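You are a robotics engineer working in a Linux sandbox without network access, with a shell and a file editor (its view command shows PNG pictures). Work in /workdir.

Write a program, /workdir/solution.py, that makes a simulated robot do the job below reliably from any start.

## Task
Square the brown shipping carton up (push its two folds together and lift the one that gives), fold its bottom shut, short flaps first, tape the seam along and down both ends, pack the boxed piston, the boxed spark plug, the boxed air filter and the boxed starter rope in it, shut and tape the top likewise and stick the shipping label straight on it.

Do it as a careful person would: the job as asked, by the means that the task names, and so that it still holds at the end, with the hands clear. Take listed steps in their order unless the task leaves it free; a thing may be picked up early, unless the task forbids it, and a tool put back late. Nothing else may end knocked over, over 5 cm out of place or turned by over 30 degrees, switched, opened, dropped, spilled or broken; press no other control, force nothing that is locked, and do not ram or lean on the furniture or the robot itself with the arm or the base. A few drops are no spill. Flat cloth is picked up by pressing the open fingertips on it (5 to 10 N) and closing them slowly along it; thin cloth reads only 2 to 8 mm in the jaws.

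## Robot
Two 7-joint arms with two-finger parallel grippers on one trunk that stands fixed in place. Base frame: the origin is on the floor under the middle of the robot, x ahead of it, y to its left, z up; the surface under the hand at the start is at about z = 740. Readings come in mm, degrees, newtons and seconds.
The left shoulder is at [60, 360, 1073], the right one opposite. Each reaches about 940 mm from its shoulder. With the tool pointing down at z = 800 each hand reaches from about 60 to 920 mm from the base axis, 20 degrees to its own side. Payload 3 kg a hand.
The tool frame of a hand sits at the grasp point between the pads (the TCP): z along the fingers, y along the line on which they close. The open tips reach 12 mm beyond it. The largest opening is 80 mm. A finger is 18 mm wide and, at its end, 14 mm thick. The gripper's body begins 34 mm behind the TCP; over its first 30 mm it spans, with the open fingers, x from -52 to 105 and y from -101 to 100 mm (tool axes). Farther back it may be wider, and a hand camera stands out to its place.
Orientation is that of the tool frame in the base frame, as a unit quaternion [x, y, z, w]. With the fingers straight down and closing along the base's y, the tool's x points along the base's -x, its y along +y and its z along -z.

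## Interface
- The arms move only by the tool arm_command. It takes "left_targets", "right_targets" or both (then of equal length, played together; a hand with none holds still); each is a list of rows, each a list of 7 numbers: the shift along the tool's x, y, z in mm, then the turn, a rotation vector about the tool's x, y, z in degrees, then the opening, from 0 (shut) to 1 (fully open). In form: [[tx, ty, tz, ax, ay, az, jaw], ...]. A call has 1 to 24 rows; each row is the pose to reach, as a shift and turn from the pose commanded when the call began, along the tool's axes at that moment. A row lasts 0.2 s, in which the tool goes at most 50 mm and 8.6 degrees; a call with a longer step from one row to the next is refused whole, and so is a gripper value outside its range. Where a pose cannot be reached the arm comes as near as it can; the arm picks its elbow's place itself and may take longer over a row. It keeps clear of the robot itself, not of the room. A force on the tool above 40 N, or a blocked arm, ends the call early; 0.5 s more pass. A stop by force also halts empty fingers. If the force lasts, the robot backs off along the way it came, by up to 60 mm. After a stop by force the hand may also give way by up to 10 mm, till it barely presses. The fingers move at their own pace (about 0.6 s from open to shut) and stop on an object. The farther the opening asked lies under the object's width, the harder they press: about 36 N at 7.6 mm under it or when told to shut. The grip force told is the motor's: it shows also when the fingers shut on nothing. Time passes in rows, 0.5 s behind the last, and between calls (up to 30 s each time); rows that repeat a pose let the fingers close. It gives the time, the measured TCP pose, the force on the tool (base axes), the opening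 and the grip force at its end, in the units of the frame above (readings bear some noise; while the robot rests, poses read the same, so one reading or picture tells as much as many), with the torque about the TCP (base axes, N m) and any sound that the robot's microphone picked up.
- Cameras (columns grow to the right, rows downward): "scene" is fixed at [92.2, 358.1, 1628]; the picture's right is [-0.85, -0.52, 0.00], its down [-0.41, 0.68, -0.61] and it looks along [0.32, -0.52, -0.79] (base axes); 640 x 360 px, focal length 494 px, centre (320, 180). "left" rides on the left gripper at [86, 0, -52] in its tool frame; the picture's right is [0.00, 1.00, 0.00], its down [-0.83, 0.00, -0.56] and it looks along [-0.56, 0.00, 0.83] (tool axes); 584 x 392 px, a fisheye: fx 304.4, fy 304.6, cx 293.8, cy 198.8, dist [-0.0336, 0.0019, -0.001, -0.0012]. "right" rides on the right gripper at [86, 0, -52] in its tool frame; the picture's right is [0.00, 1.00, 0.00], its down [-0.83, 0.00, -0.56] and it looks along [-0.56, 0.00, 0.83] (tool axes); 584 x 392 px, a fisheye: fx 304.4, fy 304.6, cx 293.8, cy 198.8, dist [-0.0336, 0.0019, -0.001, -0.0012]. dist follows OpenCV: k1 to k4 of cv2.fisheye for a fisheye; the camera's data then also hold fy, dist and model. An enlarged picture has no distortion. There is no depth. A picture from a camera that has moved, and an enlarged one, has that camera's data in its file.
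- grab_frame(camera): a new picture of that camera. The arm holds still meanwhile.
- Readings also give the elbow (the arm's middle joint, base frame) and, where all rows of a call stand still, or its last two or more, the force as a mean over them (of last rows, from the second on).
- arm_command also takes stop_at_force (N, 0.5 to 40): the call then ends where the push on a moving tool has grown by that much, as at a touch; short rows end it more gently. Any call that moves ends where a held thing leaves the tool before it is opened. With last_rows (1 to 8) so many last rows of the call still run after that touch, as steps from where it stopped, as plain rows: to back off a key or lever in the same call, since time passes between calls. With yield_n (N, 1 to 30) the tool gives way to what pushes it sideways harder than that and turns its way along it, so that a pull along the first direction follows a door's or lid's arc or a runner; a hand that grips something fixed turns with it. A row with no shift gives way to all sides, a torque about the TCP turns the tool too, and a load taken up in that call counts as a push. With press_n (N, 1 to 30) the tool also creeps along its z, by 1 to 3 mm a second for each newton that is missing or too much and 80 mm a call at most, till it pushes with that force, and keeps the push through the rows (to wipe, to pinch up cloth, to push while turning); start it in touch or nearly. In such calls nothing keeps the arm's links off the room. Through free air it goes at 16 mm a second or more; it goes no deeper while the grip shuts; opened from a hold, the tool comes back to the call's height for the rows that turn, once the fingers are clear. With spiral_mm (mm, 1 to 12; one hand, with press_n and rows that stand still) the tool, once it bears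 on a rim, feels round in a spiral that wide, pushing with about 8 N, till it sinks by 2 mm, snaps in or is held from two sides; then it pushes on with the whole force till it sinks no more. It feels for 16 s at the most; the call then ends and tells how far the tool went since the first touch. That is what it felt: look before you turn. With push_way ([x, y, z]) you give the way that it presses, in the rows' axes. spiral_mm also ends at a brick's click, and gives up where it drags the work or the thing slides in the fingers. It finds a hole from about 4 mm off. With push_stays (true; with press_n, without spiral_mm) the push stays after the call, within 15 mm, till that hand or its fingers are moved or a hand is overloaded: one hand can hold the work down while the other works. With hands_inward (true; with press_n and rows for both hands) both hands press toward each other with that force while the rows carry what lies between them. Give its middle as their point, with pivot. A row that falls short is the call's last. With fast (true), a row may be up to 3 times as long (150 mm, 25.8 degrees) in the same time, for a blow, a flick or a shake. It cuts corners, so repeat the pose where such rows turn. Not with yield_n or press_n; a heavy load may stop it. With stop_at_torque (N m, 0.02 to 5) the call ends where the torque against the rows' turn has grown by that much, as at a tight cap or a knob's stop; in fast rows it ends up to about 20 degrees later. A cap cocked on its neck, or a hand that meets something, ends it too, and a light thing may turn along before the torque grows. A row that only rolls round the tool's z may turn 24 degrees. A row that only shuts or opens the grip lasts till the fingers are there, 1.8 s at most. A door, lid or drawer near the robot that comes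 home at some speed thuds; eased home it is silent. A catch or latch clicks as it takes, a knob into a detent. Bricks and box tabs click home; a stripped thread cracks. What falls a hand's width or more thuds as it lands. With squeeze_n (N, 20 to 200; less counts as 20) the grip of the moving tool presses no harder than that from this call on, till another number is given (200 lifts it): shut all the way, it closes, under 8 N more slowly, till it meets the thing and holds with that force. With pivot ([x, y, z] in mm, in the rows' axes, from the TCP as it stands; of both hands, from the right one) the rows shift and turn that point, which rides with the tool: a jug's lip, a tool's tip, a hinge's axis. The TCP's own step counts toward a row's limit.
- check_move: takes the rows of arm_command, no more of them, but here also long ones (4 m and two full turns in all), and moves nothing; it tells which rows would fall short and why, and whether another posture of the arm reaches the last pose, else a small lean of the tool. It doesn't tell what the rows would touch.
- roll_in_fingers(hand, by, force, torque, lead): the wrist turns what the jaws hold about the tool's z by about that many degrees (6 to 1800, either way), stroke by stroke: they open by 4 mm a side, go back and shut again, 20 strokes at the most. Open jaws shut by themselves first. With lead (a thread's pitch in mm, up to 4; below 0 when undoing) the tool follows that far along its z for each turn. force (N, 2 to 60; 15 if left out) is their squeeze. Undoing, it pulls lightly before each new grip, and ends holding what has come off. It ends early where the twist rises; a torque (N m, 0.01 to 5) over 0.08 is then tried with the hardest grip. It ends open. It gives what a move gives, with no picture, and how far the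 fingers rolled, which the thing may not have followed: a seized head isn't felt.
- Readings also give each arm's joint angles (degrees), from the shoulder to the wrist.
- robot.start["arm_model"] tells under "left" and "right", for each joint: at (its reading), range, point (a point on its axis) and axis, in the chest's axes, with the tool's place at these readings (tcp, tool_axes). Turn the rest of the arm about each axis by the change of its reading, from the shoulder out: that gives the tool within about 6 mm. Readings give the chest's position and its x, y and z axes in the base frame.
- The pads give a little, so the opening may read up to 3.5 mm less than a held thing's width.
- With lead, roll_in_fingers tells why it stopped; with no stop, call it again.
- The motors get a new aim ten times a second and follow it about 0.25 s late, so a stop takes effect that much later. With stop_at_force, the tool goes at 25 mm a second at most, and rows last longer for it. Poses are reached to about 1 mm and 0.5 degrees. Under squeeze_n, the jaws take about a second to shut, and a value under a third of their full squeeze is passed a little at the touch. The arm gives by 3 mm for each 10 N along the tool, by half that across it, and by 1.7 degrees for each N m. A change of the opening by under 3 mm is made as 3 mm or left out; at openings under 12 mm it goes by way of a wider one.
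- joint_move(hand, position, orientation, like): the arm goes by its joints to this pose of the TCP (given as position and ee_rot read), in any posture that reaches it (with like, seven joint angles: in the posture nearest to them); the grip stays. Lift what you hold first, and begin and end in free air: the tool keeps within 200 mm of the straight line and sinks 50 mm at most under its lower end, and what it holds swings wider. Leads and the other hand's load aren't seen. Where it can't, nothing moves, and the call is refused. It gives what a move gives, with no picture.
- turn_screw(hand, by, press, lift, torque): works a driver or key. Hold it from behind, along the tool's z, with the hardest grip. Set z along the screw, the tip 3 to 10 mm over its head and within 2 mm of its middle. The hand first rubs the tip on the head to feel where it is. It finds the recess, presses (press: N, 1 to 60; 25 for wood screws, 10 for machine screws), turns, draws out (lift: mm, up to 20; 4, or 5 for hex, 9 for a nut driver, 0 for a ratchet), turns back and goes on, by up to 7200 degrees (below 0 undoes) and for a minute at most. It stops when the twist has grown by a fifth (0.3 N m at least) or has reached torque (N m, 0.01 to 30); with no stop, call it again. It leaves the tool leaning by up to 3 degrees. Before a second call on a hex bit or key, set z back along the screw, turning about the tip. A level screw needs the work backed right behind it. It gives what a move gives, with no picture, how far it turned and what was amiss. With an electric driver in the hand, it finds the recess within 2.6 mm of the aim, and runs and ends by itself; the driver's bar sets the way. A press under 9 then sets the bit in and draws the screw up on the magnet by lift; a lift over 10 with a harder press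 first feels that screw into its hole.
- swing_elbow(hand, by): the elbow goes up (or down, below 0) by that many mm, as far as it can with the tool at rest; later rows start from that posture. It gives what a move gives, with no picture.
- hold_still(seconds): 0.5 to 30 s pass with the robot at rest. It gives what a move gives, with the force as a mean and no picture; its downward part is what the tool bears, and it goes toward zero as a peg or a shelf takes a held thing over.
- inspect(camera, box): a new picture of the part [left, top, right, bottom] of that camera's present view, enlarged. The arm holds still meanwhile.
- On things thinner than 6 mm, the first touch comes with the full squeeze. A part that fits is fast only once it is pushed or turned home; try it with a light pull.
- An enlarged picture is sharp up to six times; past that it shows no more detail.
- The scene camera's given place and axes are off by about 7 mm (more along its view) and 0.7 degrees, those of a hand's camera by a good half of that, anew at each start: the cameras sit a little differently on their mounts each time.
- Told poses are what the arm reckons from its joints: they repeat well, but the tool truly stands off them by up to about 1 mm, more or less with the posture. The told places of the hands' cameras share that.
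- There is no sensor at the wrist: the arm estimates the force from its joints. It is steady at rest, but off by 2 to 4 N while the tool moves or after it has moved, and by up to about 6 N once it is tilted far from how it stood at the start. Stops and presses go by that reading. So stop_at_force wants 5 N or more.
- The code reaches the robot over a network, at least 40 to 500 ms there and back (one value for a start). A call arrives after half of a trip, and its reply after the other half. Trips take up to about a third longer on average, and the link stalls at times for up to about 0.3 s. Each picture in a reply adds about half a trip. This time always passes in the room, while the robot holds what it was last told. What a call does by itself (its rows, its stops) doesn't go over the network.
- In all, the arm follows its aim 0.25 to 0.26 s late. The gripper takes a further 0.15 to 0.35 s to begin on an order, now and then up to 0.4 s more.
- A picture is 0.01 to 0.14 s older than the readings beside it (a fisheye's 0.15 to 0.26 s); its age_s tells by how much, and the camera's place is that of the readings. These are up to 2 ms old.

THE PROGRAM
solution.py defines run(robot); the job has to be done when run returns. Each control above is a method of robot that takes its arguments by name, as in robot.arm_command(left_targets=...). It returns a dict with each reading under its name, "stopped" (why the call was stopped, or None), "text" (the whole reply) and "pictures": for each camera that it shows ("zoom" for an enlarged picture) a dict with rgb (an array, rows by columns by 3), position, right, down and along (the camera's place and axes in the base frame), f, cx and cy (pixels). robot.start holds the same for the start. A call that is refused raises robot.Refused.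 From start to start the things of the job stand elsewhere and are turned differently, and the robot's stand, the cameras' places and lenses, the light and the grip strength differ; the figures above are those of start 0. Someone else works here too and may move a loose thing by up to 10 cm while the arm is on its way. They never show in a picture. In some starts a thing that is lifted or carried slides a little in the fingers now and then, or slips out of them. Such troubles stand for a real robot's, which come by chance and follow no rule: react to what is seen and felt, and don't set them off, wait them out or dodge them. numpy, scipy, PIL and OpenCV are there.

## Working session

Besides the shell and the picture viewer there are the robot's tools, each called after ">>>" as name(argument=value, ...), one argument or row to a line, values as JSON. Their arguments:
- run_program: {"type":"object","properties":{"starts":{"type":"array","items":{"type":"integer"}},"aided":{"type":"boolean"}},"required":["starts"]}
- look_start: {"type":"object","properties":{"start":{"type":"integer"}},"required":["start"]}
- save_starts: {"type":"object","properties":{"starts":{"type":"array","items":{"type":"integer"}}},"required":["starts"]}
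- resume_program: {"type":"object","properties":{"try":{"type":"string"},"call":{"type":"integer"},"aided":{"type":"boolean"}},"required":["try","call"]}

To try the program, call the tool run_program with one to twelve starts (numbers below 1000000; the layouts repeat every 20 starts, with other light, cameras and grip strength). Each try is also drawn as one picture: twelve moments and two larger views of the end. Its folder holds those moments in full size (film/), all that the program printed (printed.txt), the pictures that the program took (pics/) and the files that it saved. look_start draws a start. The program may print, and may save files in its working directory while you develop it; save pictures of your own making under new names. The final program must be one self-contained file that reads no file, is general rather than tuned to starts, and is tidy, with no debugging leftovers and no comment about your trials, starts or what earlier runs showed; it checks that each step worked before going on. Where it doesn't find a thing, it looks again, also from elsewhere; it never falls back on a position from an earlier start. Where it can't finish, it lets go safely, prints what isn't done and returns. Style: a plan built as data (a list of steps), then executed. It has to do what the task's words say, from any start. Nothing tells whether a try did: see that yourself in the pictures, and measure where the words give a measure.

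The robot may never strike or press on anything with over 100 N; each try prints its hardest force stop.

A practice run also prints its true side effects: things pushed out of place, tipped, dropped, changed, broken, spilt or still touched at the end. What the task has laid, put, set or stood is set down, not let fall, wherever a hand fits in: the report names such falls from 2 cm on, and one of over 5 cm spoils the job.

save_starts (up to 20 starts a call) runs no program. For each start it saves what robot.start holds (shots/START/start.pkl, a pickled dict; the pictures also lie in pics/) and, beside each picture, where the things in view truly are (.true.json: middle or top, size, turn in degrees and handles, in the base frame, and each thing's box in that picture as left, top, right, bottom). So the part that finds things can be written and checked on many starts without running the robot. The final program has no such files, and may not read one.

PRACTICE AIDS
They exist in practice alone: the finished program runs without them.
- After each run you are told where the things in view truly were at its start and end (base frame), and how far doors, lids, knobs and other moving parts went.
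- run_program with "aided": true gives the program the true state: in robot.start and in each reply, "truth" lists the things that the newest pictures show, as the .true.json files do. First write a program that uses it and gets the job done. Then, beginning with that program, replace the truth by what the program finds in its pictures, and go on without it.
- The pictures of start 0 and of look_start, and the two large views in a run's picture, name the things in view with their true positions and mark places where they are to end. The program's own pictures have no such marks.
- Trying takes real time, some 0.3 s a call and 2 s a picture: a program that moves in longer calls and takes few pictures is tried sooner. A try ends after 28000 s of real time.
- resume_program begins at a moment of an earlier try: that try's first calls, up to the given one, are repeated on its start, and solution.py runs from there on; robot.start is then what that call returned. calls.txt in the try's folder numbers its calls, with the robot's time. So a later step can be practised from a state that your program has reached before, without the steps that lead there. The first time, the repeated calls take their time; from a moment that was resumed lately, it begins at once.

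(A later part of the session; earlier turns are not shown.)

```bash
cd /workdir && sed -n 331,700p src/skills.py
```

```text
        hands.both(pair(0, 5), speed=2)
        self.carton = tube._replace(c=goal.c, yaw=goal.yaw)
        hands.both(*[pair(k, 5) for k in np.linspace(.2, 1, 5)], speed=6, spin=2)
        hands.both(pair(1, 20), speed=5)
        self.withdraw(*SIDES)

    def square_up(self):
        """Squeezes the folds together, lifts the one that gives and bends the tube past square, so that it stays."""
        self.make_room()
        hands, tube = self.hands, self.see_carton(find_tube)
        along, (pair, (wide, *rising)) = tube.along, squeezing(tube)

        def leaning(*angles, press=0):
            return [pair(angle, 135, 0, 0, 46, press)[1] for angle in angles]

        self.approach([wide, *rising])
        hands.both([pose.by(30 * Z) for pose in wide], speed=15)
        hands.both([pose.by(12 * Z) for pose in wide], speed=6)
        hands.both(wide, speed=4)
        hands.both(rising[0], speed=3)
        hands.both(rising[1], speed=2)
        self.carton = tube._replace(c=tube.c + 45 * along)
        hands.both(*rising[2:], speed=5, spin=2)
        hands.shift('left', -20 * along + 20 * Z, speed=5)
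        self.withdraw('left')
        self.park('left')
        hands.go('right', *leaning(100, 110, 120, 128, press=6), speed=6)
        hands.go('right', *leaning(138, press=6), touch=10)
        hands.go('right', *leaning(125, 112, 100), speed=8)
        hands.shift('right', 25 * along + 35 * Z, speed=6)
        hands.shift('right', 40 * along + 30 * Z, speed=15)
        self.withdraw('right')

    def check_square(self):
        require(abs(self.see_carton(find_tube).skew) < 20, 'the carton does not stay square')

    # ------------------------------------------------------------ carrying the carton

    def transport(self, clasp, stages):
        """Clasps the carton by its end walls, carries it through the stages (middle, yaw, roll, hands' tilt) and lets go."""
        hands = self.hands
        pairs = [clasp.poses(*stage) for stage in stages]
        wide, free = clasp.poses(*stages[0], -36), clasp.poses(*stages[-1], -36)
        self.approach([wide, *pairs, free])
        hands.both(wide, speed=15)
        unloaded = hands.force('left') - hands.force('right')
        hands.both(pairs[0], speed=4)
        require((unloaded - hands.force('left') + hands.force('right')) @ heading(stages[0][1]) > 10, 'the carton is not between the hands')
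        try:
            hands.both(*pairs[1:-1], speed=14, spin=5)
        except Trouble:
            hands.both([hands.aim[side].at(TABLE + 35) for side in SIDES], touch=8)
            raise
        self.carton = Carton(*stages[-1][:2])
        hands.both(pairs[-1], speed=4)
        hands.both(free, speed=6)
        self.withdraw(*SIDES)

    def stand_up(self):
        """Stands the tube on its top flaps at the berth."""
        self.choose_berth()
        tube, goal, yaw = self.see_carton(find_tube), level(self.berth.c, ON_FLAPS), self.berth.yaw
        self.transport(STANDING_UP, [(tube.c + lift * Z, tube.yaw, 0, 45) for lift in (0, 70)] + [
            (goal + lift * Z, yaw, roll, tilt) for lift, roll, tilt in ((55, 25, 55), (55, 60, 70), (35, 90, 82), (10, 90, 82), (-1, 90, 82))])

    def turn_upright(self):
        """Rolls the carton over, onto its taped bottom."""
        self.choose_berth()
        carton, goal, yaw = self.see_carton(find_shut_carton, ON_FLAPS), self.berth.c, self.berth.yaw
        self.transport(TURNING_OVER, [(carton.c + lift * Z, carton.yaw, 0, 47) for lift in (0, 40)]
                       + [(level(goal, ON_FLAPS + 55), yaw, roll, 55 + roll / 3) for roll in range(0, 181, 30)]
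                       + [(goal + lift * Z, yaw, 180, 118) for lift in (10, -1)])

    def check_standing(self, z):
        require(abs(self.carton.c[2] - z) < 5, 'the carton has not been turned')
        self.see_carton(find_carton, z)

    # ------------------------------------------------------------ flaps

    def tip_flap(self, flap, angle, final):
        """Sets the shut fingertips on the edge of a flap that stands at this angle, and leads it inward along its arc."""
        hands, on_edge = self.hands, flap.on_edge
        hands.go('right', on_edge(angle, 25), speed=35)
        hands.trim('right')
        hands.go('right', on_edge(angle, 5), speed=8)
        require(hands.go('right', on_edge(angle, -7), touch=5) or angle > 10, 'the fingers missed the edge of a flap')
        felt = np.clip(hands.aim['right'].p[2] - on_edge(angle).p[2], -3, 3)
        hands.go('right', *[on_edge(at, felt + lift) for at, lift in ((0, -4), (5, -5), (10, -5), (20, -3.5), (30, -1)) if at >= angle], speed=5)
        hands.go('right', *[on_edge(at) for at in np.linspace(40, final, 5)], speed=8)
        hands.go('right', *[on_edge(at, 5) for at in (70, 55, 40)], on_edge(40, 45), speed=18)

    def crease_flap(self, flap):
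        """Leads a half folded short flap into the carton and pinches it against its wall, so that it springs back to level."""
        hands, first, opened = self.hands, flap.leading(35, off=8), flap.pinched(56).by(-4 * flap.inward)
        hands.go('right', first.at(hands.aim['right'].p[2]), first, speed=20)
        hands.go('right', *[flap.leading(angle) for angle in (45, 60, 75, 85, 95, 110, 125)], flap.leading(138, 50), speed=7, loose=True)
        hands.go('right', *[flap.pinched(jaw) for jaw in (40, 40, 30, 30, 23, 23, 23)], speed=6, loose=True)
        hands.go('right', *[opened] * 3, opened.by(45 * Z), speed=12, loose=True)
        hands.shift('right', 110 * Z, speed=30)

    def fold(self, z, index):
        carton = self.see_carton(find_carton, z)
        flap, angle = Flap.of(carton, index), (*carton.flaps, 0)[index]
        self.carton = carton._replace(flaps=(*carton.flaps[:index], 60))
        first, last = flap.on_edge(angle) if angle < 30 else flap.leading(35), flap.pinched(40) if index < 2 else flap.on_edge(90)
        self.hands.ready('right', [first.at(HIGH), first, flap.on_edge(80), last, last.at(HIGH)])
        if angle < 30:
            self.tip_flap(flap, angle, 80 if index < 2 else 91)
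        if index < 2:
            self.crease_flap(flap)
        self.lift('right')

    def check_folded(self, z, index):
        angle = (*self.see_carton(find_carton, z).flaps, 0)[index]
        require(angle > (70 if index < 2 else 30), f'the flap stands at {angle:.0f} degrees')

    # ------------------------------------------------------------ packing

    def see_boxes(self, name):
        """Looks at this box and its neighbours; returns what is around it."""
        self.see(name, 'left', partial(find_box, name))
        for other in BOXES.keys() & self.things.keys() - {name}:
            self.things[other] = find_box(other, [self.eyes.views['left']], self.things[other], 20) or self.things[other]
        return [*self.clutter(but=name), self.carton.box]

    def draw_clear(self, name, obstacles):
        """Drags a box under the shut fingertips to where the hand has room to take it."""
        hands, box = self.hands, self.things[name]

        def merit(way):
            goal = box._replace(c=box.c + way)
            free = min(clearance(obstacles, box.points() + k * way) for k in (.3, .6, 1))
            best = max((grip.merit for grip in grips(goal, obstacles)), default=-9)
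            return best - max(0, 8 - free, self.edge + 60 - goal.c[0]) - np.linalg.norm(way) / 25

        way = max((length * heading(yaw) for length in (25, 45, 70) for yaw in range(0, 360, 30)), key=merit)
        tops = [Pose(box.c + (box.size[2] / 2 + TIP) * Z, tool_axes(-Z, heading(yaw)), 0) for yaw in range(90, 271, 15)]
        top = max(tops, key=lambda pose: min(20, *(clearance(obstacles, hand_points(pose.by(k * way))) for k in (0, 1))))
        hands.ready('left', [*way_down(top), top.by(way)])
        hands.go('left', top.by(120 * Z), top.by(20 * Z), speed=30)
        require(hands.go('left', top.by(-8 * Z), touch=6), f'the fingers missed the {name}')
        self.things[name] = box._replace(c=box.c + way)
        hands.shift('left', way - 2 * Z, speed=5)
        hands.shift('left', 25 * Z, speed=8)
        self.lift('left')

    def best_grip(self, name, obstacles, final):
        """The grip on a box with most room around the hand, most ease for the arm and least turning to the final pose."""
        options = [grip._replace(merit=grip.merit - grip.pose.gap(final)[1] / 200) for grip in grips(self.things[name], obstacles)]
        require(options, 'there is no room for the hand')
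        best = Grip(-np.inf, None, 0, 0)
        for grip in sorted(options, key=lambda grip: -grip.merit):
            if grip.merit > best.merit:
                ease = self.hands.arms['left'].best_posture(way_down(grip.pose), self.hands.joints('left'))[1]
                best = max(best, grip._replace(merit=grip.merit - max(0, 8 - ease)), key=lambda grip: grip.merit)
        return best

    def pack(self, name):
        """Sets a box on the lower of two stacks in the carton's middle, where the short flaps pass them."""
        hands, carton = self.hands, self.see_carton(find_carton, UPRIGHT)
        obstacles = self.see_boxes(name)
        if not any(grips(self.things[name], obstacles)):
            self.draw_clear(name, obstacles)
            obstacles = self.see_boxes(name)
        side = min(self.stacks, key=self.stacks.get)
        floor = Pose(level(carton.c + 28 * side * carton.across, TABLE + BOARD + self.stacks[side]), tool_axes(-Z, -side * carton.across), 0)
        _, grip, width, hang = self.best_grip(name, obstacles, floor)
        way, place = way_down(grip), floor.by(hang * Z)
        hands.ready('left', way)
        self.grasp('left', way, name, partial(find_box, name), width)
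        hands.ready('left', [place.at(CARRY), place])
        hands.go('left', place.by(175 * Z), speed=20)
        hands.trim('left')
        hands.go('left', place.by(110 * Z), speed=8)
        hands.go('left', place.by(35 * Z), speed=12)
        hands.go('left', place.at(max(place.p[2] - 3, TABLE + 35)), touch=6)
        require(abs(hands.pose('left').jaw - width) < 6, f'the {name} is no longer in the hand')
        hands.set_jaw('left', width + 18)
        self.release('left')
        self.stacks[side] += self.things.pop(name).size[2]
        hands.shift('left', 30 * Z, speed=8)
        hands.go('left', hands.aim['left'].at(CARRY), speed=20)
        self.lift('left')

    def check_packed(self, name):
        self.see_carton(find_carton, UPRIGHT)
        require(name not in self.things, f'the {name} is not in the carton')

    # ------------------------------------------------------------ taping

    def take_gun(self, route):
        """Takes the gun in a posture from which the arm can go on along the route."""
        hands, way = self.hands, gun_way(self.see('tape gun', 'right', find_gun))
        postures = hands.arms['right'].best_posture(route, hands.joints('right'))[0]
        require(postures is not None, 'the carton is out of reach')
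        hands.ready('right', [*way, *way[::-1]], like=postures[0])
        self.grasp('right', way, 'tape gun', find_gun, HANDLE_WIDTH)
        hands.arms['right'].load = [(a @ GUN_GRIP, b @ GUN_GRIP, radius, n) for a, b, radius, n in GUN_RODS]

    def hold_shut(self, carton, route):
        """Brings the gun to the seam's first end and presses the long flaps down with the left hand."""
        hands, near = self.hands, -carton.across
        postures = hands.ready('right', route)
        hands.go('right', *route[1:3], speed=20)
        above, flat, aside = straddling(carton, 35, 25), straddling(carton, 90), beside_seam(carton, 0)
        hands.ready('left', [above.by(200 * near + 60 * Z), above, flat, flat, aside, aside], postures[[2, 2, 2, 4, 4, 5]])
        hands.go('left', above, speed=30)
        hands.trim('left')
        hands.go('left', *[straddling(carton, angle) for angle in (35, *range(42, 91, 6))], speed=4)
        hands.go('left', flat.by(-14 * Z), speed=2)
        require(-11 < hands.pose('left').p[2] - flat.p[2] < 4, 'the long flaps are not held flat')

    def bear(self, pose, normal, force, unloaded):
        """Eases the roller onto a face till it bears on it with this force; returns the shift that took."""
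        hands, arm = self.hands, pose.R @ GUN_GRIP.T @ ROLLER / 1000
        compliance, weights = .25 + 18 * np.sum(np.cross(arm, normal) ** 2), vec(1, 18)[:, None]
        wrenches = np.array([(weights * [axis, np.cross(arm, axis)]).ravel() for axis in np.eye(3)]).T
        shift = 0
        for _ in range(12):
            hands.go('right', pose.by(-shift * normal), speed=3)
            missing = force - normal @ np.linalg.lstsq(wrenches, (weights * (hands.wrench('right') - unloaded)).ravel())[0]
            if abs(missing) < force / 5:
                return -shift * normal
            shift += np.clip(missing * compliance, -3, 3)
        raise Trouble('the roller does not meet the carton')

    def roll_tape(self, carton):
        """Rolls the tape up the first end, along the seam and down the other end, and cuts it."""
        hands, roller, along = self.hands, partial(rolling, carton), carton.along
        hands.go('right', roller(-155, -LEG), speed=10)
        hands.trim('right')
        unloaded = hands.wrench('right')
        off = self.bear(roller(-142, -LEG), -along, 3.5, unloaded)
        hands.heard.clear()
        hands.go('right', *[roller(*at).by(off) for at in ((-137, -LEG), (-132, -LEG), (-132, -LEG), (-132, 12), (-130, 19))], speed=4)
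        require(hands.hears('rip'), 'the tape does not take on the carton')
        hands.go('right', roller(-114, 19), speed=4)
        off = self.bear(roller(-110, 13), Z, 9, hands.wrench('right')) + 4 * Z
        hands.go('right', roller(-100, 9).by(off), speed=4)
        require(hands.pose('right').jaw < HANDLE_WIDTH + 3, 'the roller is caught')
        hands.go('left', straddling(carton, 90, 25), beside_seam(carton, 25), beside_seam(carton, 6), speed=15, spin=6)
        hands.go('left', beside_seam(carton, -14), speed=2)
        hands.go('right', roller(-40, 9, 10).by(off), roller(112, 9, 10).by(off), speed=8)
        hands.go('right', *[roller(112, 9 - lean / 40, lean).by(off) for lean in (25, 40, 52, 63)], speed=8, spin=2.5)
        hands.go('right', *[roller(*at, 63).by(off) for at in ((124, 7), (134, 5), (143, -1), (147, -19), (143, -19))], speed=4)
        hands.trim('right')
        unloaded = hands.wrench('right')
        off = self.bear(roller(139, -19, 63), along, 6, unloaded)
        off += self.bear(roller(139, -34, 63).by(off), along, 6, unloaded)
        hands.go('right', roller(139, -LEG, 63).by(off), speed=4)
        hands.heard.clear()
        for lean in (50, 44, 41, 38, 35, 32):
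            hands.go('right', roller(128 + max(12, 26 * cos(lean) - 11 * sin(lean)), -LEG, lean).by(off), speed=3, spin=2)
            if hands.hears('snap'):
                break
        hands.go('right', roller(165, -LEG, lean), speed=5)
        hands.go('right', roller(200, 60, 25), speed=15)

    def tape(self, z):
        carton = self.see_carton(find_folded_carton, z)
        route = gun_route(carton)
        self.take_gun(route)
        self.hold_shut(carton, route)
        self.roll_tape(carton)
        self.withdraw('left')
        self.park('left')
        self.put_back('right')

    def check_taped(self, z):
        """Sees that the flaps stay shut, and that the tape runs along the seam and down both ends."""
        carton = self.see_carton(find_shut_carton, z)
        seam = taped_share(self.eyes.views['right'], carton.top - 110 * carton.along, 220 * carton.along, carton.across)
        require(seam[0] > .8, 'the seam is not taped')
        for side, k in (('right', 1), ('left', -1)):
            end = carton.top + k * (LENGTH / 2 + BOARD) * carton.along
            self.park(SIDES[side == 'left'])
            view = self.eyes.look(side, at_ease(side, end + k * 250 * carton.along, HIGH + 20), end)
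            leg = taped_share(view, end - 10 * Z, -28 * Z, carton.across)

    # ------------------------------------------------------------ label

    def lay_label(self):
        """Peels the label off its feeder and lays it on the near long flap, far end first."""
        hands, carton = self.hands, self.see_carton(find_shut_carton, UPRIGHT)
        label = self.see('label', 'left', find_label)
        forward = heading(label.yaw + 90)
        pinch = pinching(label.c - 19 * forward, forward, 35, 56)
        before, off = pinch.by(-50 * forward), pinch.opened(0).by(200 * Z - 30 * forward)
        hands.ready('left', [before.by(200 * Z), before, pinch, off])
        hands.go('left', before, speed=25)
        hands.trim('left')
        hands.go('left', pinch, speed=8)
        hands.set_jaw('left', 0, 6)
        hands.go('left', pinch.opened(0).by(35 * Z - 15 * forward), speed=4, loose=True)
        hands.go('left', off, speed=20, loose=True)
        far_end = carton.top + LABEL_OFFSET * carton.across + LABEL[1] / 2 * carton.along

        def laying(slope, tilt, lift=0, jaw=0, back=0):
            return pinching(far_end + LABEL[1] * 2 / 3 * (Z * sin(slope) - carton.along * cos(slope)) + lift * Z, carton.along, tilt, jaw, back)

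        hands.ready('left', [laying(47, 35, 90), laying(47, 35), laying(0, 58), laying(0, 58, 120)])
        hands.go('left', laying(47, 35, 10), speed=10, loose=True)
        hands.trim('left')
        hands.go('left', laying(47, 35, -1), laying(35, 41), laying(25, 47), laying(12, 54), laying(0, 58, 2.5), speed=4, loose=True)
        hands.set_jaw('left', 16)
        hands.go('left', laying(0, 58, 2.5, 16, 30), speed=3, loose=True)
        hands.go('left', laying(0, 58, 120, 16, 30), speed=20)
        self.withdraw('left')

    def label_on_carton(self):
        carton = self.see_carton(find_shut_carton, UPRIGHT)
        label = find_label([self.eyes.views['right']], Thing(carton.top + LABEL_OFFSET * carton.across, carton.yaw + 90, LABEL), 35)
        require(label, 'the label is not on the carton')
        return label

    def press_label(self):
        hands, label = self.hands, self.label_on_carton()
        spots = [Pose(label.c + off * label.axes[:, 1] + TIP * Z, tool_axes(-Z, self.carton.along), 24) for off in (-38, 0, 38)]
        hands.ready('right', [spots[0].at(HIGH), *spots])
        for spot in spots:
            hands.go('right', spot.by(12 * Z), speed=30)
            require(hands.go('right', spot.by(-12 * Z), touch=10), 'the fingers do not meet the label')
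            hands.go('right', *[hands.aim['right']] * 3, spot.by(12 * Z), speed=8)
        self.lift('right')

    def check_label(self):
        slant = wrap(self.label_on_carton().yaw - self.carton.yaw - 90)
        require(abs(slant) < 6, f'the label is {abs(slant):.0f} degrees askew')

    def clear_hands(self):
        for side in SIDES:
            self.park(side)

    def check_clear(self):
        require(all(self.hands.pose(side).p[2] > HIGH - 20 for side in SIDES), 'a hand is not clear')
```

```bash
cd /workdir && cat src/plan.py src/find.py src/dbg.py
```

```text
# ---------------------------------------------------------------- the plan

Step = namedtuple('Step', 'name action check')
ATTEMPTS = 3


def shutting(end, z):
    flaps = ('first short', 'second short', 'first long', 'second long')
    return [Step(f'fold the {flap} {end} flap', partial(Job.fold, z=z, index=index), partial(Job.check_folded, z=z, index=index))
            for index, flap in enumerate(flaps)] + [Step(f'tape the {end}', partial(Job.tape, z=z), partial(Job.check_taped, z=z))]


PLAN = [
    Step('find the things', Job.survey, Job.check_found),
    Step('square the carton up', Job.square_up, Job.check_square),
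    Step('stand the carton bottom up', Job.stand_up, partial(Job.check_standing, z=ON_FLAPS)),
    *shutting('bottom', ON_FLAPS),
    Step('turn the carton upright', Job.turn_upright, partial(Job.check_standing, z=UPRIGHT)),
    *[Step(f'pack the {name}', partial(Job.pack, name=name), partial(Job.check_packed, name=name)) for name in BOXES],
    *shutting('top', UPRIGHT),
    Step('lay the label on', Job.lay_label, Job.label_on_carton),
    Step('press the label down', Job.press_label, Job.check_label),
    Step('clear the hands', Job.clear_hands, Job.check_clear),
]


def succeeds(job, name, deed):
    try:
        deed(job)
    except (Trouble, job.hands.robot.Refused) as trouble:
        print(f'Trying to {name}: {trouble}.')
        job.let_go()
        return False
    return True


def carry_out(job, step):
    """Tries the step till its check passes."""
    for _ in range(ATTEMPTS):
        succeeds(job, step.name, step.action)
        if job.rests:
            break
        if succeeds(job, step.name, step.check):
            return True
    return False


def run(robot):
    job = Job(robot)
    for done, step in enumerate(PLAN):
        if not carry_out(job, step):
            print('Not done: ' + '; '.join(step.name for step in PLAN[done:]) + '.')
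            return
    print('The carton is packed, taped and labelled.')
# ---------------------------------------------------------------- finding things
# A finder takes views, a guess and how far from it to search; it returns the thing, or None if it is not sure.

def around(guess, reach):
    return [(middle - reach, middle + reach) for middle in guess.c[:2]]


def moved_to(thing, values):
    return thing._replace(c=vec(*values[:2], thing.c[2]), yaw=values[2])


def find_tube(views, guess, reach):
    """The carton before it is stood up: flat, or raised and lying on a long wall."""
    if reach > 60:
        guess = guess._replace(c=densest(views, around(guess, reach + 250), TABLE + 10, (brown, 90)))
    best = max(fit(views, tube_shape, [*guess.c[:2], guess.yaw, skew], [min(reach, 70)] * 2 + [reach / 3, span], brown)
               for skew, span in ((-88, .1), (-45, 23), (0, 22)))
    x, y, yaw, skew = best.values
    return Carton(vec(x, y, TABLE + BOARD + WIDTH / 2 * cos(skew)), yaw, skew) if best.edges > .2 and best.paint > .8 else None


def find_carton(views, guess, reach):
    """The standing carton; the last of the guess' folded flaps may be at any angle."""
    def attempt(middles, spans):
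        return fit(views, partial(carton_shape, guess.c[2]), [*guess.c[:2], guess.yaw, 0, *middles], [reach, reach, 4 + reach / 5, 8, *spans], brown, SOFT)

    earlier = guess.flaps[:-1]
    options = [attempt(earlier, [12] * len(earlier))]
    if guess.flaps:
        options.append(attempt([*earlier, 62], [12] * len(earlier) + [52]))
    best = max(options)
    return moved_to(guess, best.values)._replace(skew=best.values[3], flaps=tuple(best.values[4:])) if best.edges > .2 and best.paint > .7 else None


def find_shut_carton(views, guess, reach):
    best = fit(views, lambda *values: carton_shape(guess.c[2], *values, 90, 90, 90, 90), [*guess.c[:2], guess.yaw, 0], [reach, reach, 4 + reach / 5, 5], brown, SOFT)
    return moved_to(guess, best.values)._replace(skew=best.values[3]) if best.edges > .13 and best.paint > .7 else None


def find_folded_carton(views, guess, reach):
    """The carton with all upper flaps folded, whether the long ones have sprung back or not."""
    return find_carton(views, guess, reach) or find_shut_carton(views, guess, reach)


def find_gun(views, guess, reach):
    if reach > 60:
        hub = densest(views, around(guess, reach + 100), TABLE + 55, (hued(354, .2), 25), (hued(300, .3), 40))
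        handle, red = grid((-180, -70, 12), (-33, -25, 2), (-16, -16, 1)), showing(views, hued(354, .2))
        yaw = max(range(-180, 180, 4), key=lambda yaw: red(hub + handle @ turn(Z, yaw).T).mean())
        guess = moved_to(guess, [*(hub - turn(Z, yaw) @ HUB)[:2], yaw])
    best = fit(views, gun_shape, [*guess.c[:2], guess.yaw], [20, 20, 8])
    return moved_to(guess, best.values) if best.edges > .35 else None


def find_box(name, views, guess, reach):
    """One of the boxed parts, lying on any of its faces."""
    size, *colour = BOXES[name]
    if reach < 60:
        options, span = [guess], [reach, reach, 15]
    else:
        middle = densest(views, around(guess, reach), TABLE + 30, (hued(*colour), 14))
        faces = {round(size[order[2]] / 10): size[order] for order in ([1, 2, 0], [0, 2, 1], [0, 1, 2])}
        options, span = [Thing(level(middle, TABLE + sides[2] / 2), 0, sides) for sides in faces.values()], [size.max() / 2 + 8] * 2 + [95]
    fits = [(fit(views, partial(box_shape, box), [*box.c[:2], box.yaw], span, not_wooden), box) for box in options]
    best, box = max(fits, key=lambda found: found[0].edges + .06 * (found[1].size[2] == size[2]))
    return moved_to(box, best.values) if best.edges > .3 and best.paint > .45 else None


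def find_label(views, guess, reach):
    """The label; found afresh, it lies on its feeder, which is toward its own y."""
    span = [reach, reach, 15]
    if reach > 60:
        guess, span = guess._replace(c=densest(views, around(guess, reach), guess.c[2], (white, 25), (dark, 35))), [45, 45, 95]
    best = fit(views, partial(box_shape, guess), [*guess.c[:2], guess.yaw], span, white)
    label = moved_to(guess, best.values)
    if reach > 60:
        rim = grid((-45, 45, 9), (64, 78, 3), (0, 0, 1))
        label = max(label, label._replace(yaw=label.yaw + 180), key=lambda way: showing(views, dark)(way.c + rim @ way.axes.T).mean())
    return label if best.edges > .4 and best.paint > .4 else None


def find_leaflet(views, guess, reach):
    best = fit(views, partial(box_shape, guess), [*guess.c[:2], guess.yaw], [reach / 2, reach, 25], grey)
    return moved_to(guess, best.values) if best.edges > .3 else None


def taped_share(view, start, run, across):
    """Along how much of a run there is a strip that is redder or glossier than the card on both its sides."""
    stations = start + np.linspace(0, 1, 12)[:, None, None] * run
    strip, *beside = (view.at(view.tone, stations + np.linspace(a, b, 5)[:, None] * across).mean(1) for a, b in ((-12, 12), (-56, -40), (40, 56)))
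    contrast = np.min([(strip - card) @ [1, 2.5, 0] for card in beside], 0)
    return (contrast > .12).mean(), contrast


def find_table_edge(views):
    plan = floor_plan((120, 600), (-700, 400), TABLE, 2)
    wood = showing(views, wooden)(plan).mean(1)
    return plan[np.argmax(np.convolve(wood, [1, 1, 2, 3, 0, -3, -2, -1, -1], 'valid')) + 4, 0, 0]


class Eyes:
    """Takes pictures with the hands' cameras."""

    def __init__(self, robot, hands):
        self.robot, self.hands = robot, hands
        self.mounts = {side: np.zeros(3) for side in SIDES}
        self.views = {}

    def view(self, side):
        """What the camera shows from where the hand is."""
        self.robot.hold_still(seconds=.5)
        picture = self.robot.grab_frame(camera=side)['pictures'][side]
        self.views[side] = View(picture, self.mounts[side], self.hands.pose(side).jaw)
        return self.views[side]

    def look(self, side, eye, target, down=X):
        self.hands.ready(side, [looking(eye, target, down)])
        return self.view(side)

    def scan(self, side):
        """Views of one hand's half of the table; the first two, turned against each other, show how the camera sits."""
        k = 1 if side == 'left' else -1
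        middle, wide, outer = vec(500, k * 280, TABLE), vec(560, k * 200, TABLE), vec(660, 170, TABLE) if k > 0 else vec(560, -490, TABLE)
        views = [self.look(side, level(middle, HIGH), middle, heading(yaw)) for yaw in (70, -70)]
        views += [self.look(side, level(wide - 120 * X, 1260), wide), self.look(side, level(outer - 80 * X, HIGH), outer)]
        self.mounts[side] = calibrate(views)
        self.hands.ready(side, [PARKED[side]])
        return [View(view.picture, self.mounts[side]) for view in views]

    def viewpoints(self, side, target, height):
        """Views of the target, one after the other: from above, then from elsewhere."""
        for offset in (vec(-50, 0, 0), vec(-90, 130, 0), vec(-90, -130, 0)):
            try:
                yield self.look(side, at_ease(side, target + offset, height), target)
            except Trouble as trouble:
                print(f'No view from there: {trouble}.')

    def find(self, name, side, finder, guess, reach=30, height=1220):
        """Looks for a thing where it is expected, then farther afield and from elsewhere."""
        views = []
        for view in self.viewpoints(side, guess.c, height):
            views.append(view)
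            thing = finder([view], guess, reach) or finder(views[-2:], guess, max(reach, 150))
            if thing:
                return thing
        raise Trouble(f'the {name} is not to be seen')




# ================================================================ development only
import sys, pickle, builtins, traceback, time, base64
from PIL import Image
np.set_printoptions(precision=1, suppress=True, linewidth=200)
_LOG = open('log.txt', 'w')
def log(*a): builtins.print(*a, file=_LOG, flush=True)
def print(*a): builtins.print(*a); log('PRINT', *a)
def truth(rep):
    t = rep.get('truth')
    if isinstance(t, dict): t = t['things']
    return {x['name']: x for x in t or []}
def angles(T):
    c = T.get('brown shipping carton')
    return (f"{c['centre']} {c['yaw']:.0f} {c['tilt']} " if c else '') + ' '.join(sorted(''.join(w[0] for w in n.split()[3:]).rstrip('f') + f"={t['now']:.0f}" for n, t in T.items() if 'now' in t and n.split()[3:] not in (['back', 'wall'],) and (abs(t['now']) > 3.5)))
def true_carton(T):
    g = lambda n, k='centre': vec(*T['brown shipping carton' + n][k]) if 'brown shipping carton' + n in T else None
    pairs = [(g(' left wall'), g(' right wall')), (g(''), g(' back wall'))]
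    cs = [(a + b) / 2 for a, b in pairs if a is not None and b is not None]
    t = T.get('brown shipping carton')
    return (np.mean(cs, 0), t['yaw']) if cs and t else None
class Spy:
    def __init__(s, robot):
        s._r = robot; s.start = dict(robot.start); s.Refused = robot.Refused; s.n = 0; s.T = {}; s.where = {}; s.t = 0
        if 'arm_model' not in s.start: s.start['arm_model'] = MODEL['arm_model']; s.start['chest position'] = MODEL['chest position']
    def __getattr__(s, k):
        f = getattr(s._r, k)
        def call(**kw):
            try: r = f(**kw)
            except s.Refused as e: log('   REFUSED', k, str(e)[:150]); s.n += 1; raise
            s.n += 1; s.t = r.get('time', s.t)
            if k == 'grab_frame':
                s.T = truth(r)
                for n, t in s.T.items():
                    if 'centre' in t and (n == 'brown shipping carton' or 'carton' not in n):
                        if n in s.where and 'carton' not in n and np.linalg.norm(s.where[n] - t['centre']) > 12: log('   MOVED', n, s.where[n], t['centre'], t['yaw'], t.get('tilt'))
                        s.where[n] = vec(*t['centre'])
            if k == 'joint_move': log('   jm', kw['hand'], vec(*r[kw['hand'] + '_joint angles']).round())
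            for l in r['text'].split('\n'):
                if l and (('heard' in l) or 'leant' in l or 'out of reach' in l): log(f'   > #{s.n}', l[:150])
            if r.get('stopped') and 'as much as' not in r['stopped']: log(f'   STOP #{s.n}', r['stopped'][:160])
            return r
        return call
_move = Hands.move
def move(self, *a, **k):
    try: return _move(self, *a, **k)
    finally:
        f = sys._getframe(1)
        while f.f_code.co_name in ('go', 'both', 'shift', 'set_jaw', 'move'): f = f.f_back
        s = ''.join(f" | {side[0]} z{self.pose(side).p[2]:.0f} d{self.pose(side).p - self.aim[side].p} F{self.force(side)} w{self.pose(side).jaw}" + (f" g{self.reply[side + '_finger_force']:.0f} T{(self.wrench(side)[1] * 100).round()}" if self.aim[side].jaw == 0 else '') for side in SIDES if self.aim[side].p[2] < HIGH - 5 or self.aim[side].jaw == 0)
        s += ''.join(f" | q{side[0]} {self.joints(side).round().astype(int).tolist()}".replace(', ', ',') for side in SIDES if side in k)
        if s: log(f"  . #{self.robot.n} {f.f_code.co_name}+{f.f_lineno - f.f_code.co_firstlineno}{s}")
Hands.move = move
_fit, FITS = fit, []
def fit(*a):
    f = _fit(*a); FITS.append(f); return f
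_view, NV = Eyes.view, [0]
def view(self, side):
    v = _view(self, side); NV[0] += 1; job = JOB[0]
    pickle.dump(dict(pic=v.picture, T=self.robot.T, mount=self.mounts[side], pose=tuple(self.hands.pose(side)), step=STEP[0], carton=job.carton and tuple(job.carton)), open(f'v{NV[0]:02d}.pkl', 'wb'))
    return v
Eyes.view = view
def logged(name):
    f = globals()[name]
    def g(*a):
        t0 = time.process_time(); r = f(*a); T = JOB[0].hands.robot.T; err = ''
        key = {'find_gun': 'red tape gun', 'find_label': 'shipping label', 'find_box': 'boxed ' + str(a[0])}.get(name)
        if r and key in T:
            c = vec(*T[key]['centre']) + (turn(Z, T[key]['yaw']) @ vec(-37.1, -16.9, 0) if name == 'find_gun' else 0); err = f"err {(r.c - c)[:2]} {wrap(r.yaw - T[key]['yaw'], 90):.1f}"
        if r and isinstance(r, Carton):
            t = true_carton(T); err = (f'err {(r.c - t[0])[:2]} {wrap(r.yaw - t[1], 90):.1f}' if t else '') + f' skew {r.skew:.0f} {vec(*r.flaps).round()} | {angles(T).split("]")[-1]}'
        log(f'   v{NV[0]:02d}', name[5:], *a[:name == 'find_box'], '/'.join(f'{x.edges:.2f},{x.paint:.2f}' for x in FITS).replace('0.', '.'), f'{r.c[:2]} {r.yaw:.1f}' if r else 'NONE', err, f'{time.process_time() - t0:.0f}s'); FITS.clear()
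        return r
    globals()[name] = g
for _n in ('find_tube', 'find_carton', 'find_shut_carton', 'find_gun', 'find_box', 'find_label', 'find_leaflet'): logged(_n)
_tp = taped_share
def taped_share(*a): r = _tp(*a); log(f'   v{NV[0]:02d} taped', round(float(r[0]), 2), (r[1] * 100).round()); return r
def after(name, side):
    f = getattr(Job, name)
    def g(self, *a): r = f(self, *a); shot(self, side, f'{name}{NV[0]}'); T = self.hands.robot.T.get('red tape gun'); p = self.hands.pose('right'); log('   gun in hand', T and ((vec(*T['centre']) - p.p) @ p.R @ GUN_GRIP.T, T['yaw'], T['tilt'])); return r
    setattr(Job, name, g)
for _n in ('take_gun', 'hold_shut', 'roll_tape'): after(_n, 'right')
_succeeds = succeeds
def succeeds(job, name, deed):
    def traced(job):
        try: deed(job)
        except Trouble: log('   @', [f'{f.name}' for f in traceback.extract_tb(sys.exc_info()[2])][1:]); raise
    return _succeeds(job, name, traced)
JOB, STEP = [None], ['']
def plain(x):
    if isinstance(x, dict): return {k: plain(v) for k, v in x.items()}
    if isinstance(x, (Thing, Carton, Pose)): return (type(x).__name__, tuple(x))
    return x
def rich(x):
    if isinstance(x, dict): return {k: rich(v) for k, v in x.items()}
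    if isinstance(x, tuple): return globals()[x[0]](*x[1])
    return x
def shot(job, side, name):
    rep = job.hands.robot.grab_frame(camera=side); Image.fromarray(rep['pictures'][side]['rgb']).save(name + '.png')
    pickle.dump(dict(pic=rep['pictures'][side], T=truth(rep), mount=job.eyes.mounts.get(side), pose=side in SIDES and tuple(job.hands.pose(side)), carton=tuple(job.carton)), open(f'w_{name}.pkl', 'wb'))
def start_job(robot):
    job = JOB[0] = Job(Spy(robot))
    if STATE:
        st = rich(pickle.loads(base64.b64decode(STATE))); job.eyes.mounts = st.pop('mounts'); job.hands.aim = st.pop('aim'); job.__dict__.update(st)
        for arm in job.hands.arms.values(): arm.obstacles = [job.things['leaflet']]
    return job
def run(robot):
    job = start_job(robot); t0 = time.time()
    for i, step in list(enumerate(PLAN))[FIRST:LAST]:
        STEP[0] = step.name; log(f'== {i} {step.name} [{job.hands.robot.t:.0f}s] #{job.hands.robot.n} real {time.time() - t0:.0f}')
        st = {k: v for k, v in job.__dict__.items() if k not in ('hands', 'eyes', 'sight')}
        pickle.dump((CALL0 + job.hands.robot.n, plain(dict(st, mounts=job.eyes.mounts, aim=job.hands.aim))), open(f's{i:02d}.pkl', 'wb'))
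        try: ok = carry_out(job, step)
        except Exception: log(traceback.format_exc()[-900:]); builtins.print('CRASH', step.name); return
        if not ok: print('GAVE UP', step.name); return
    log('== end', f'[{job.hands.robot.t:.0f}s] real {time.time() - t0:.0f}'); builtins.print('done')
```

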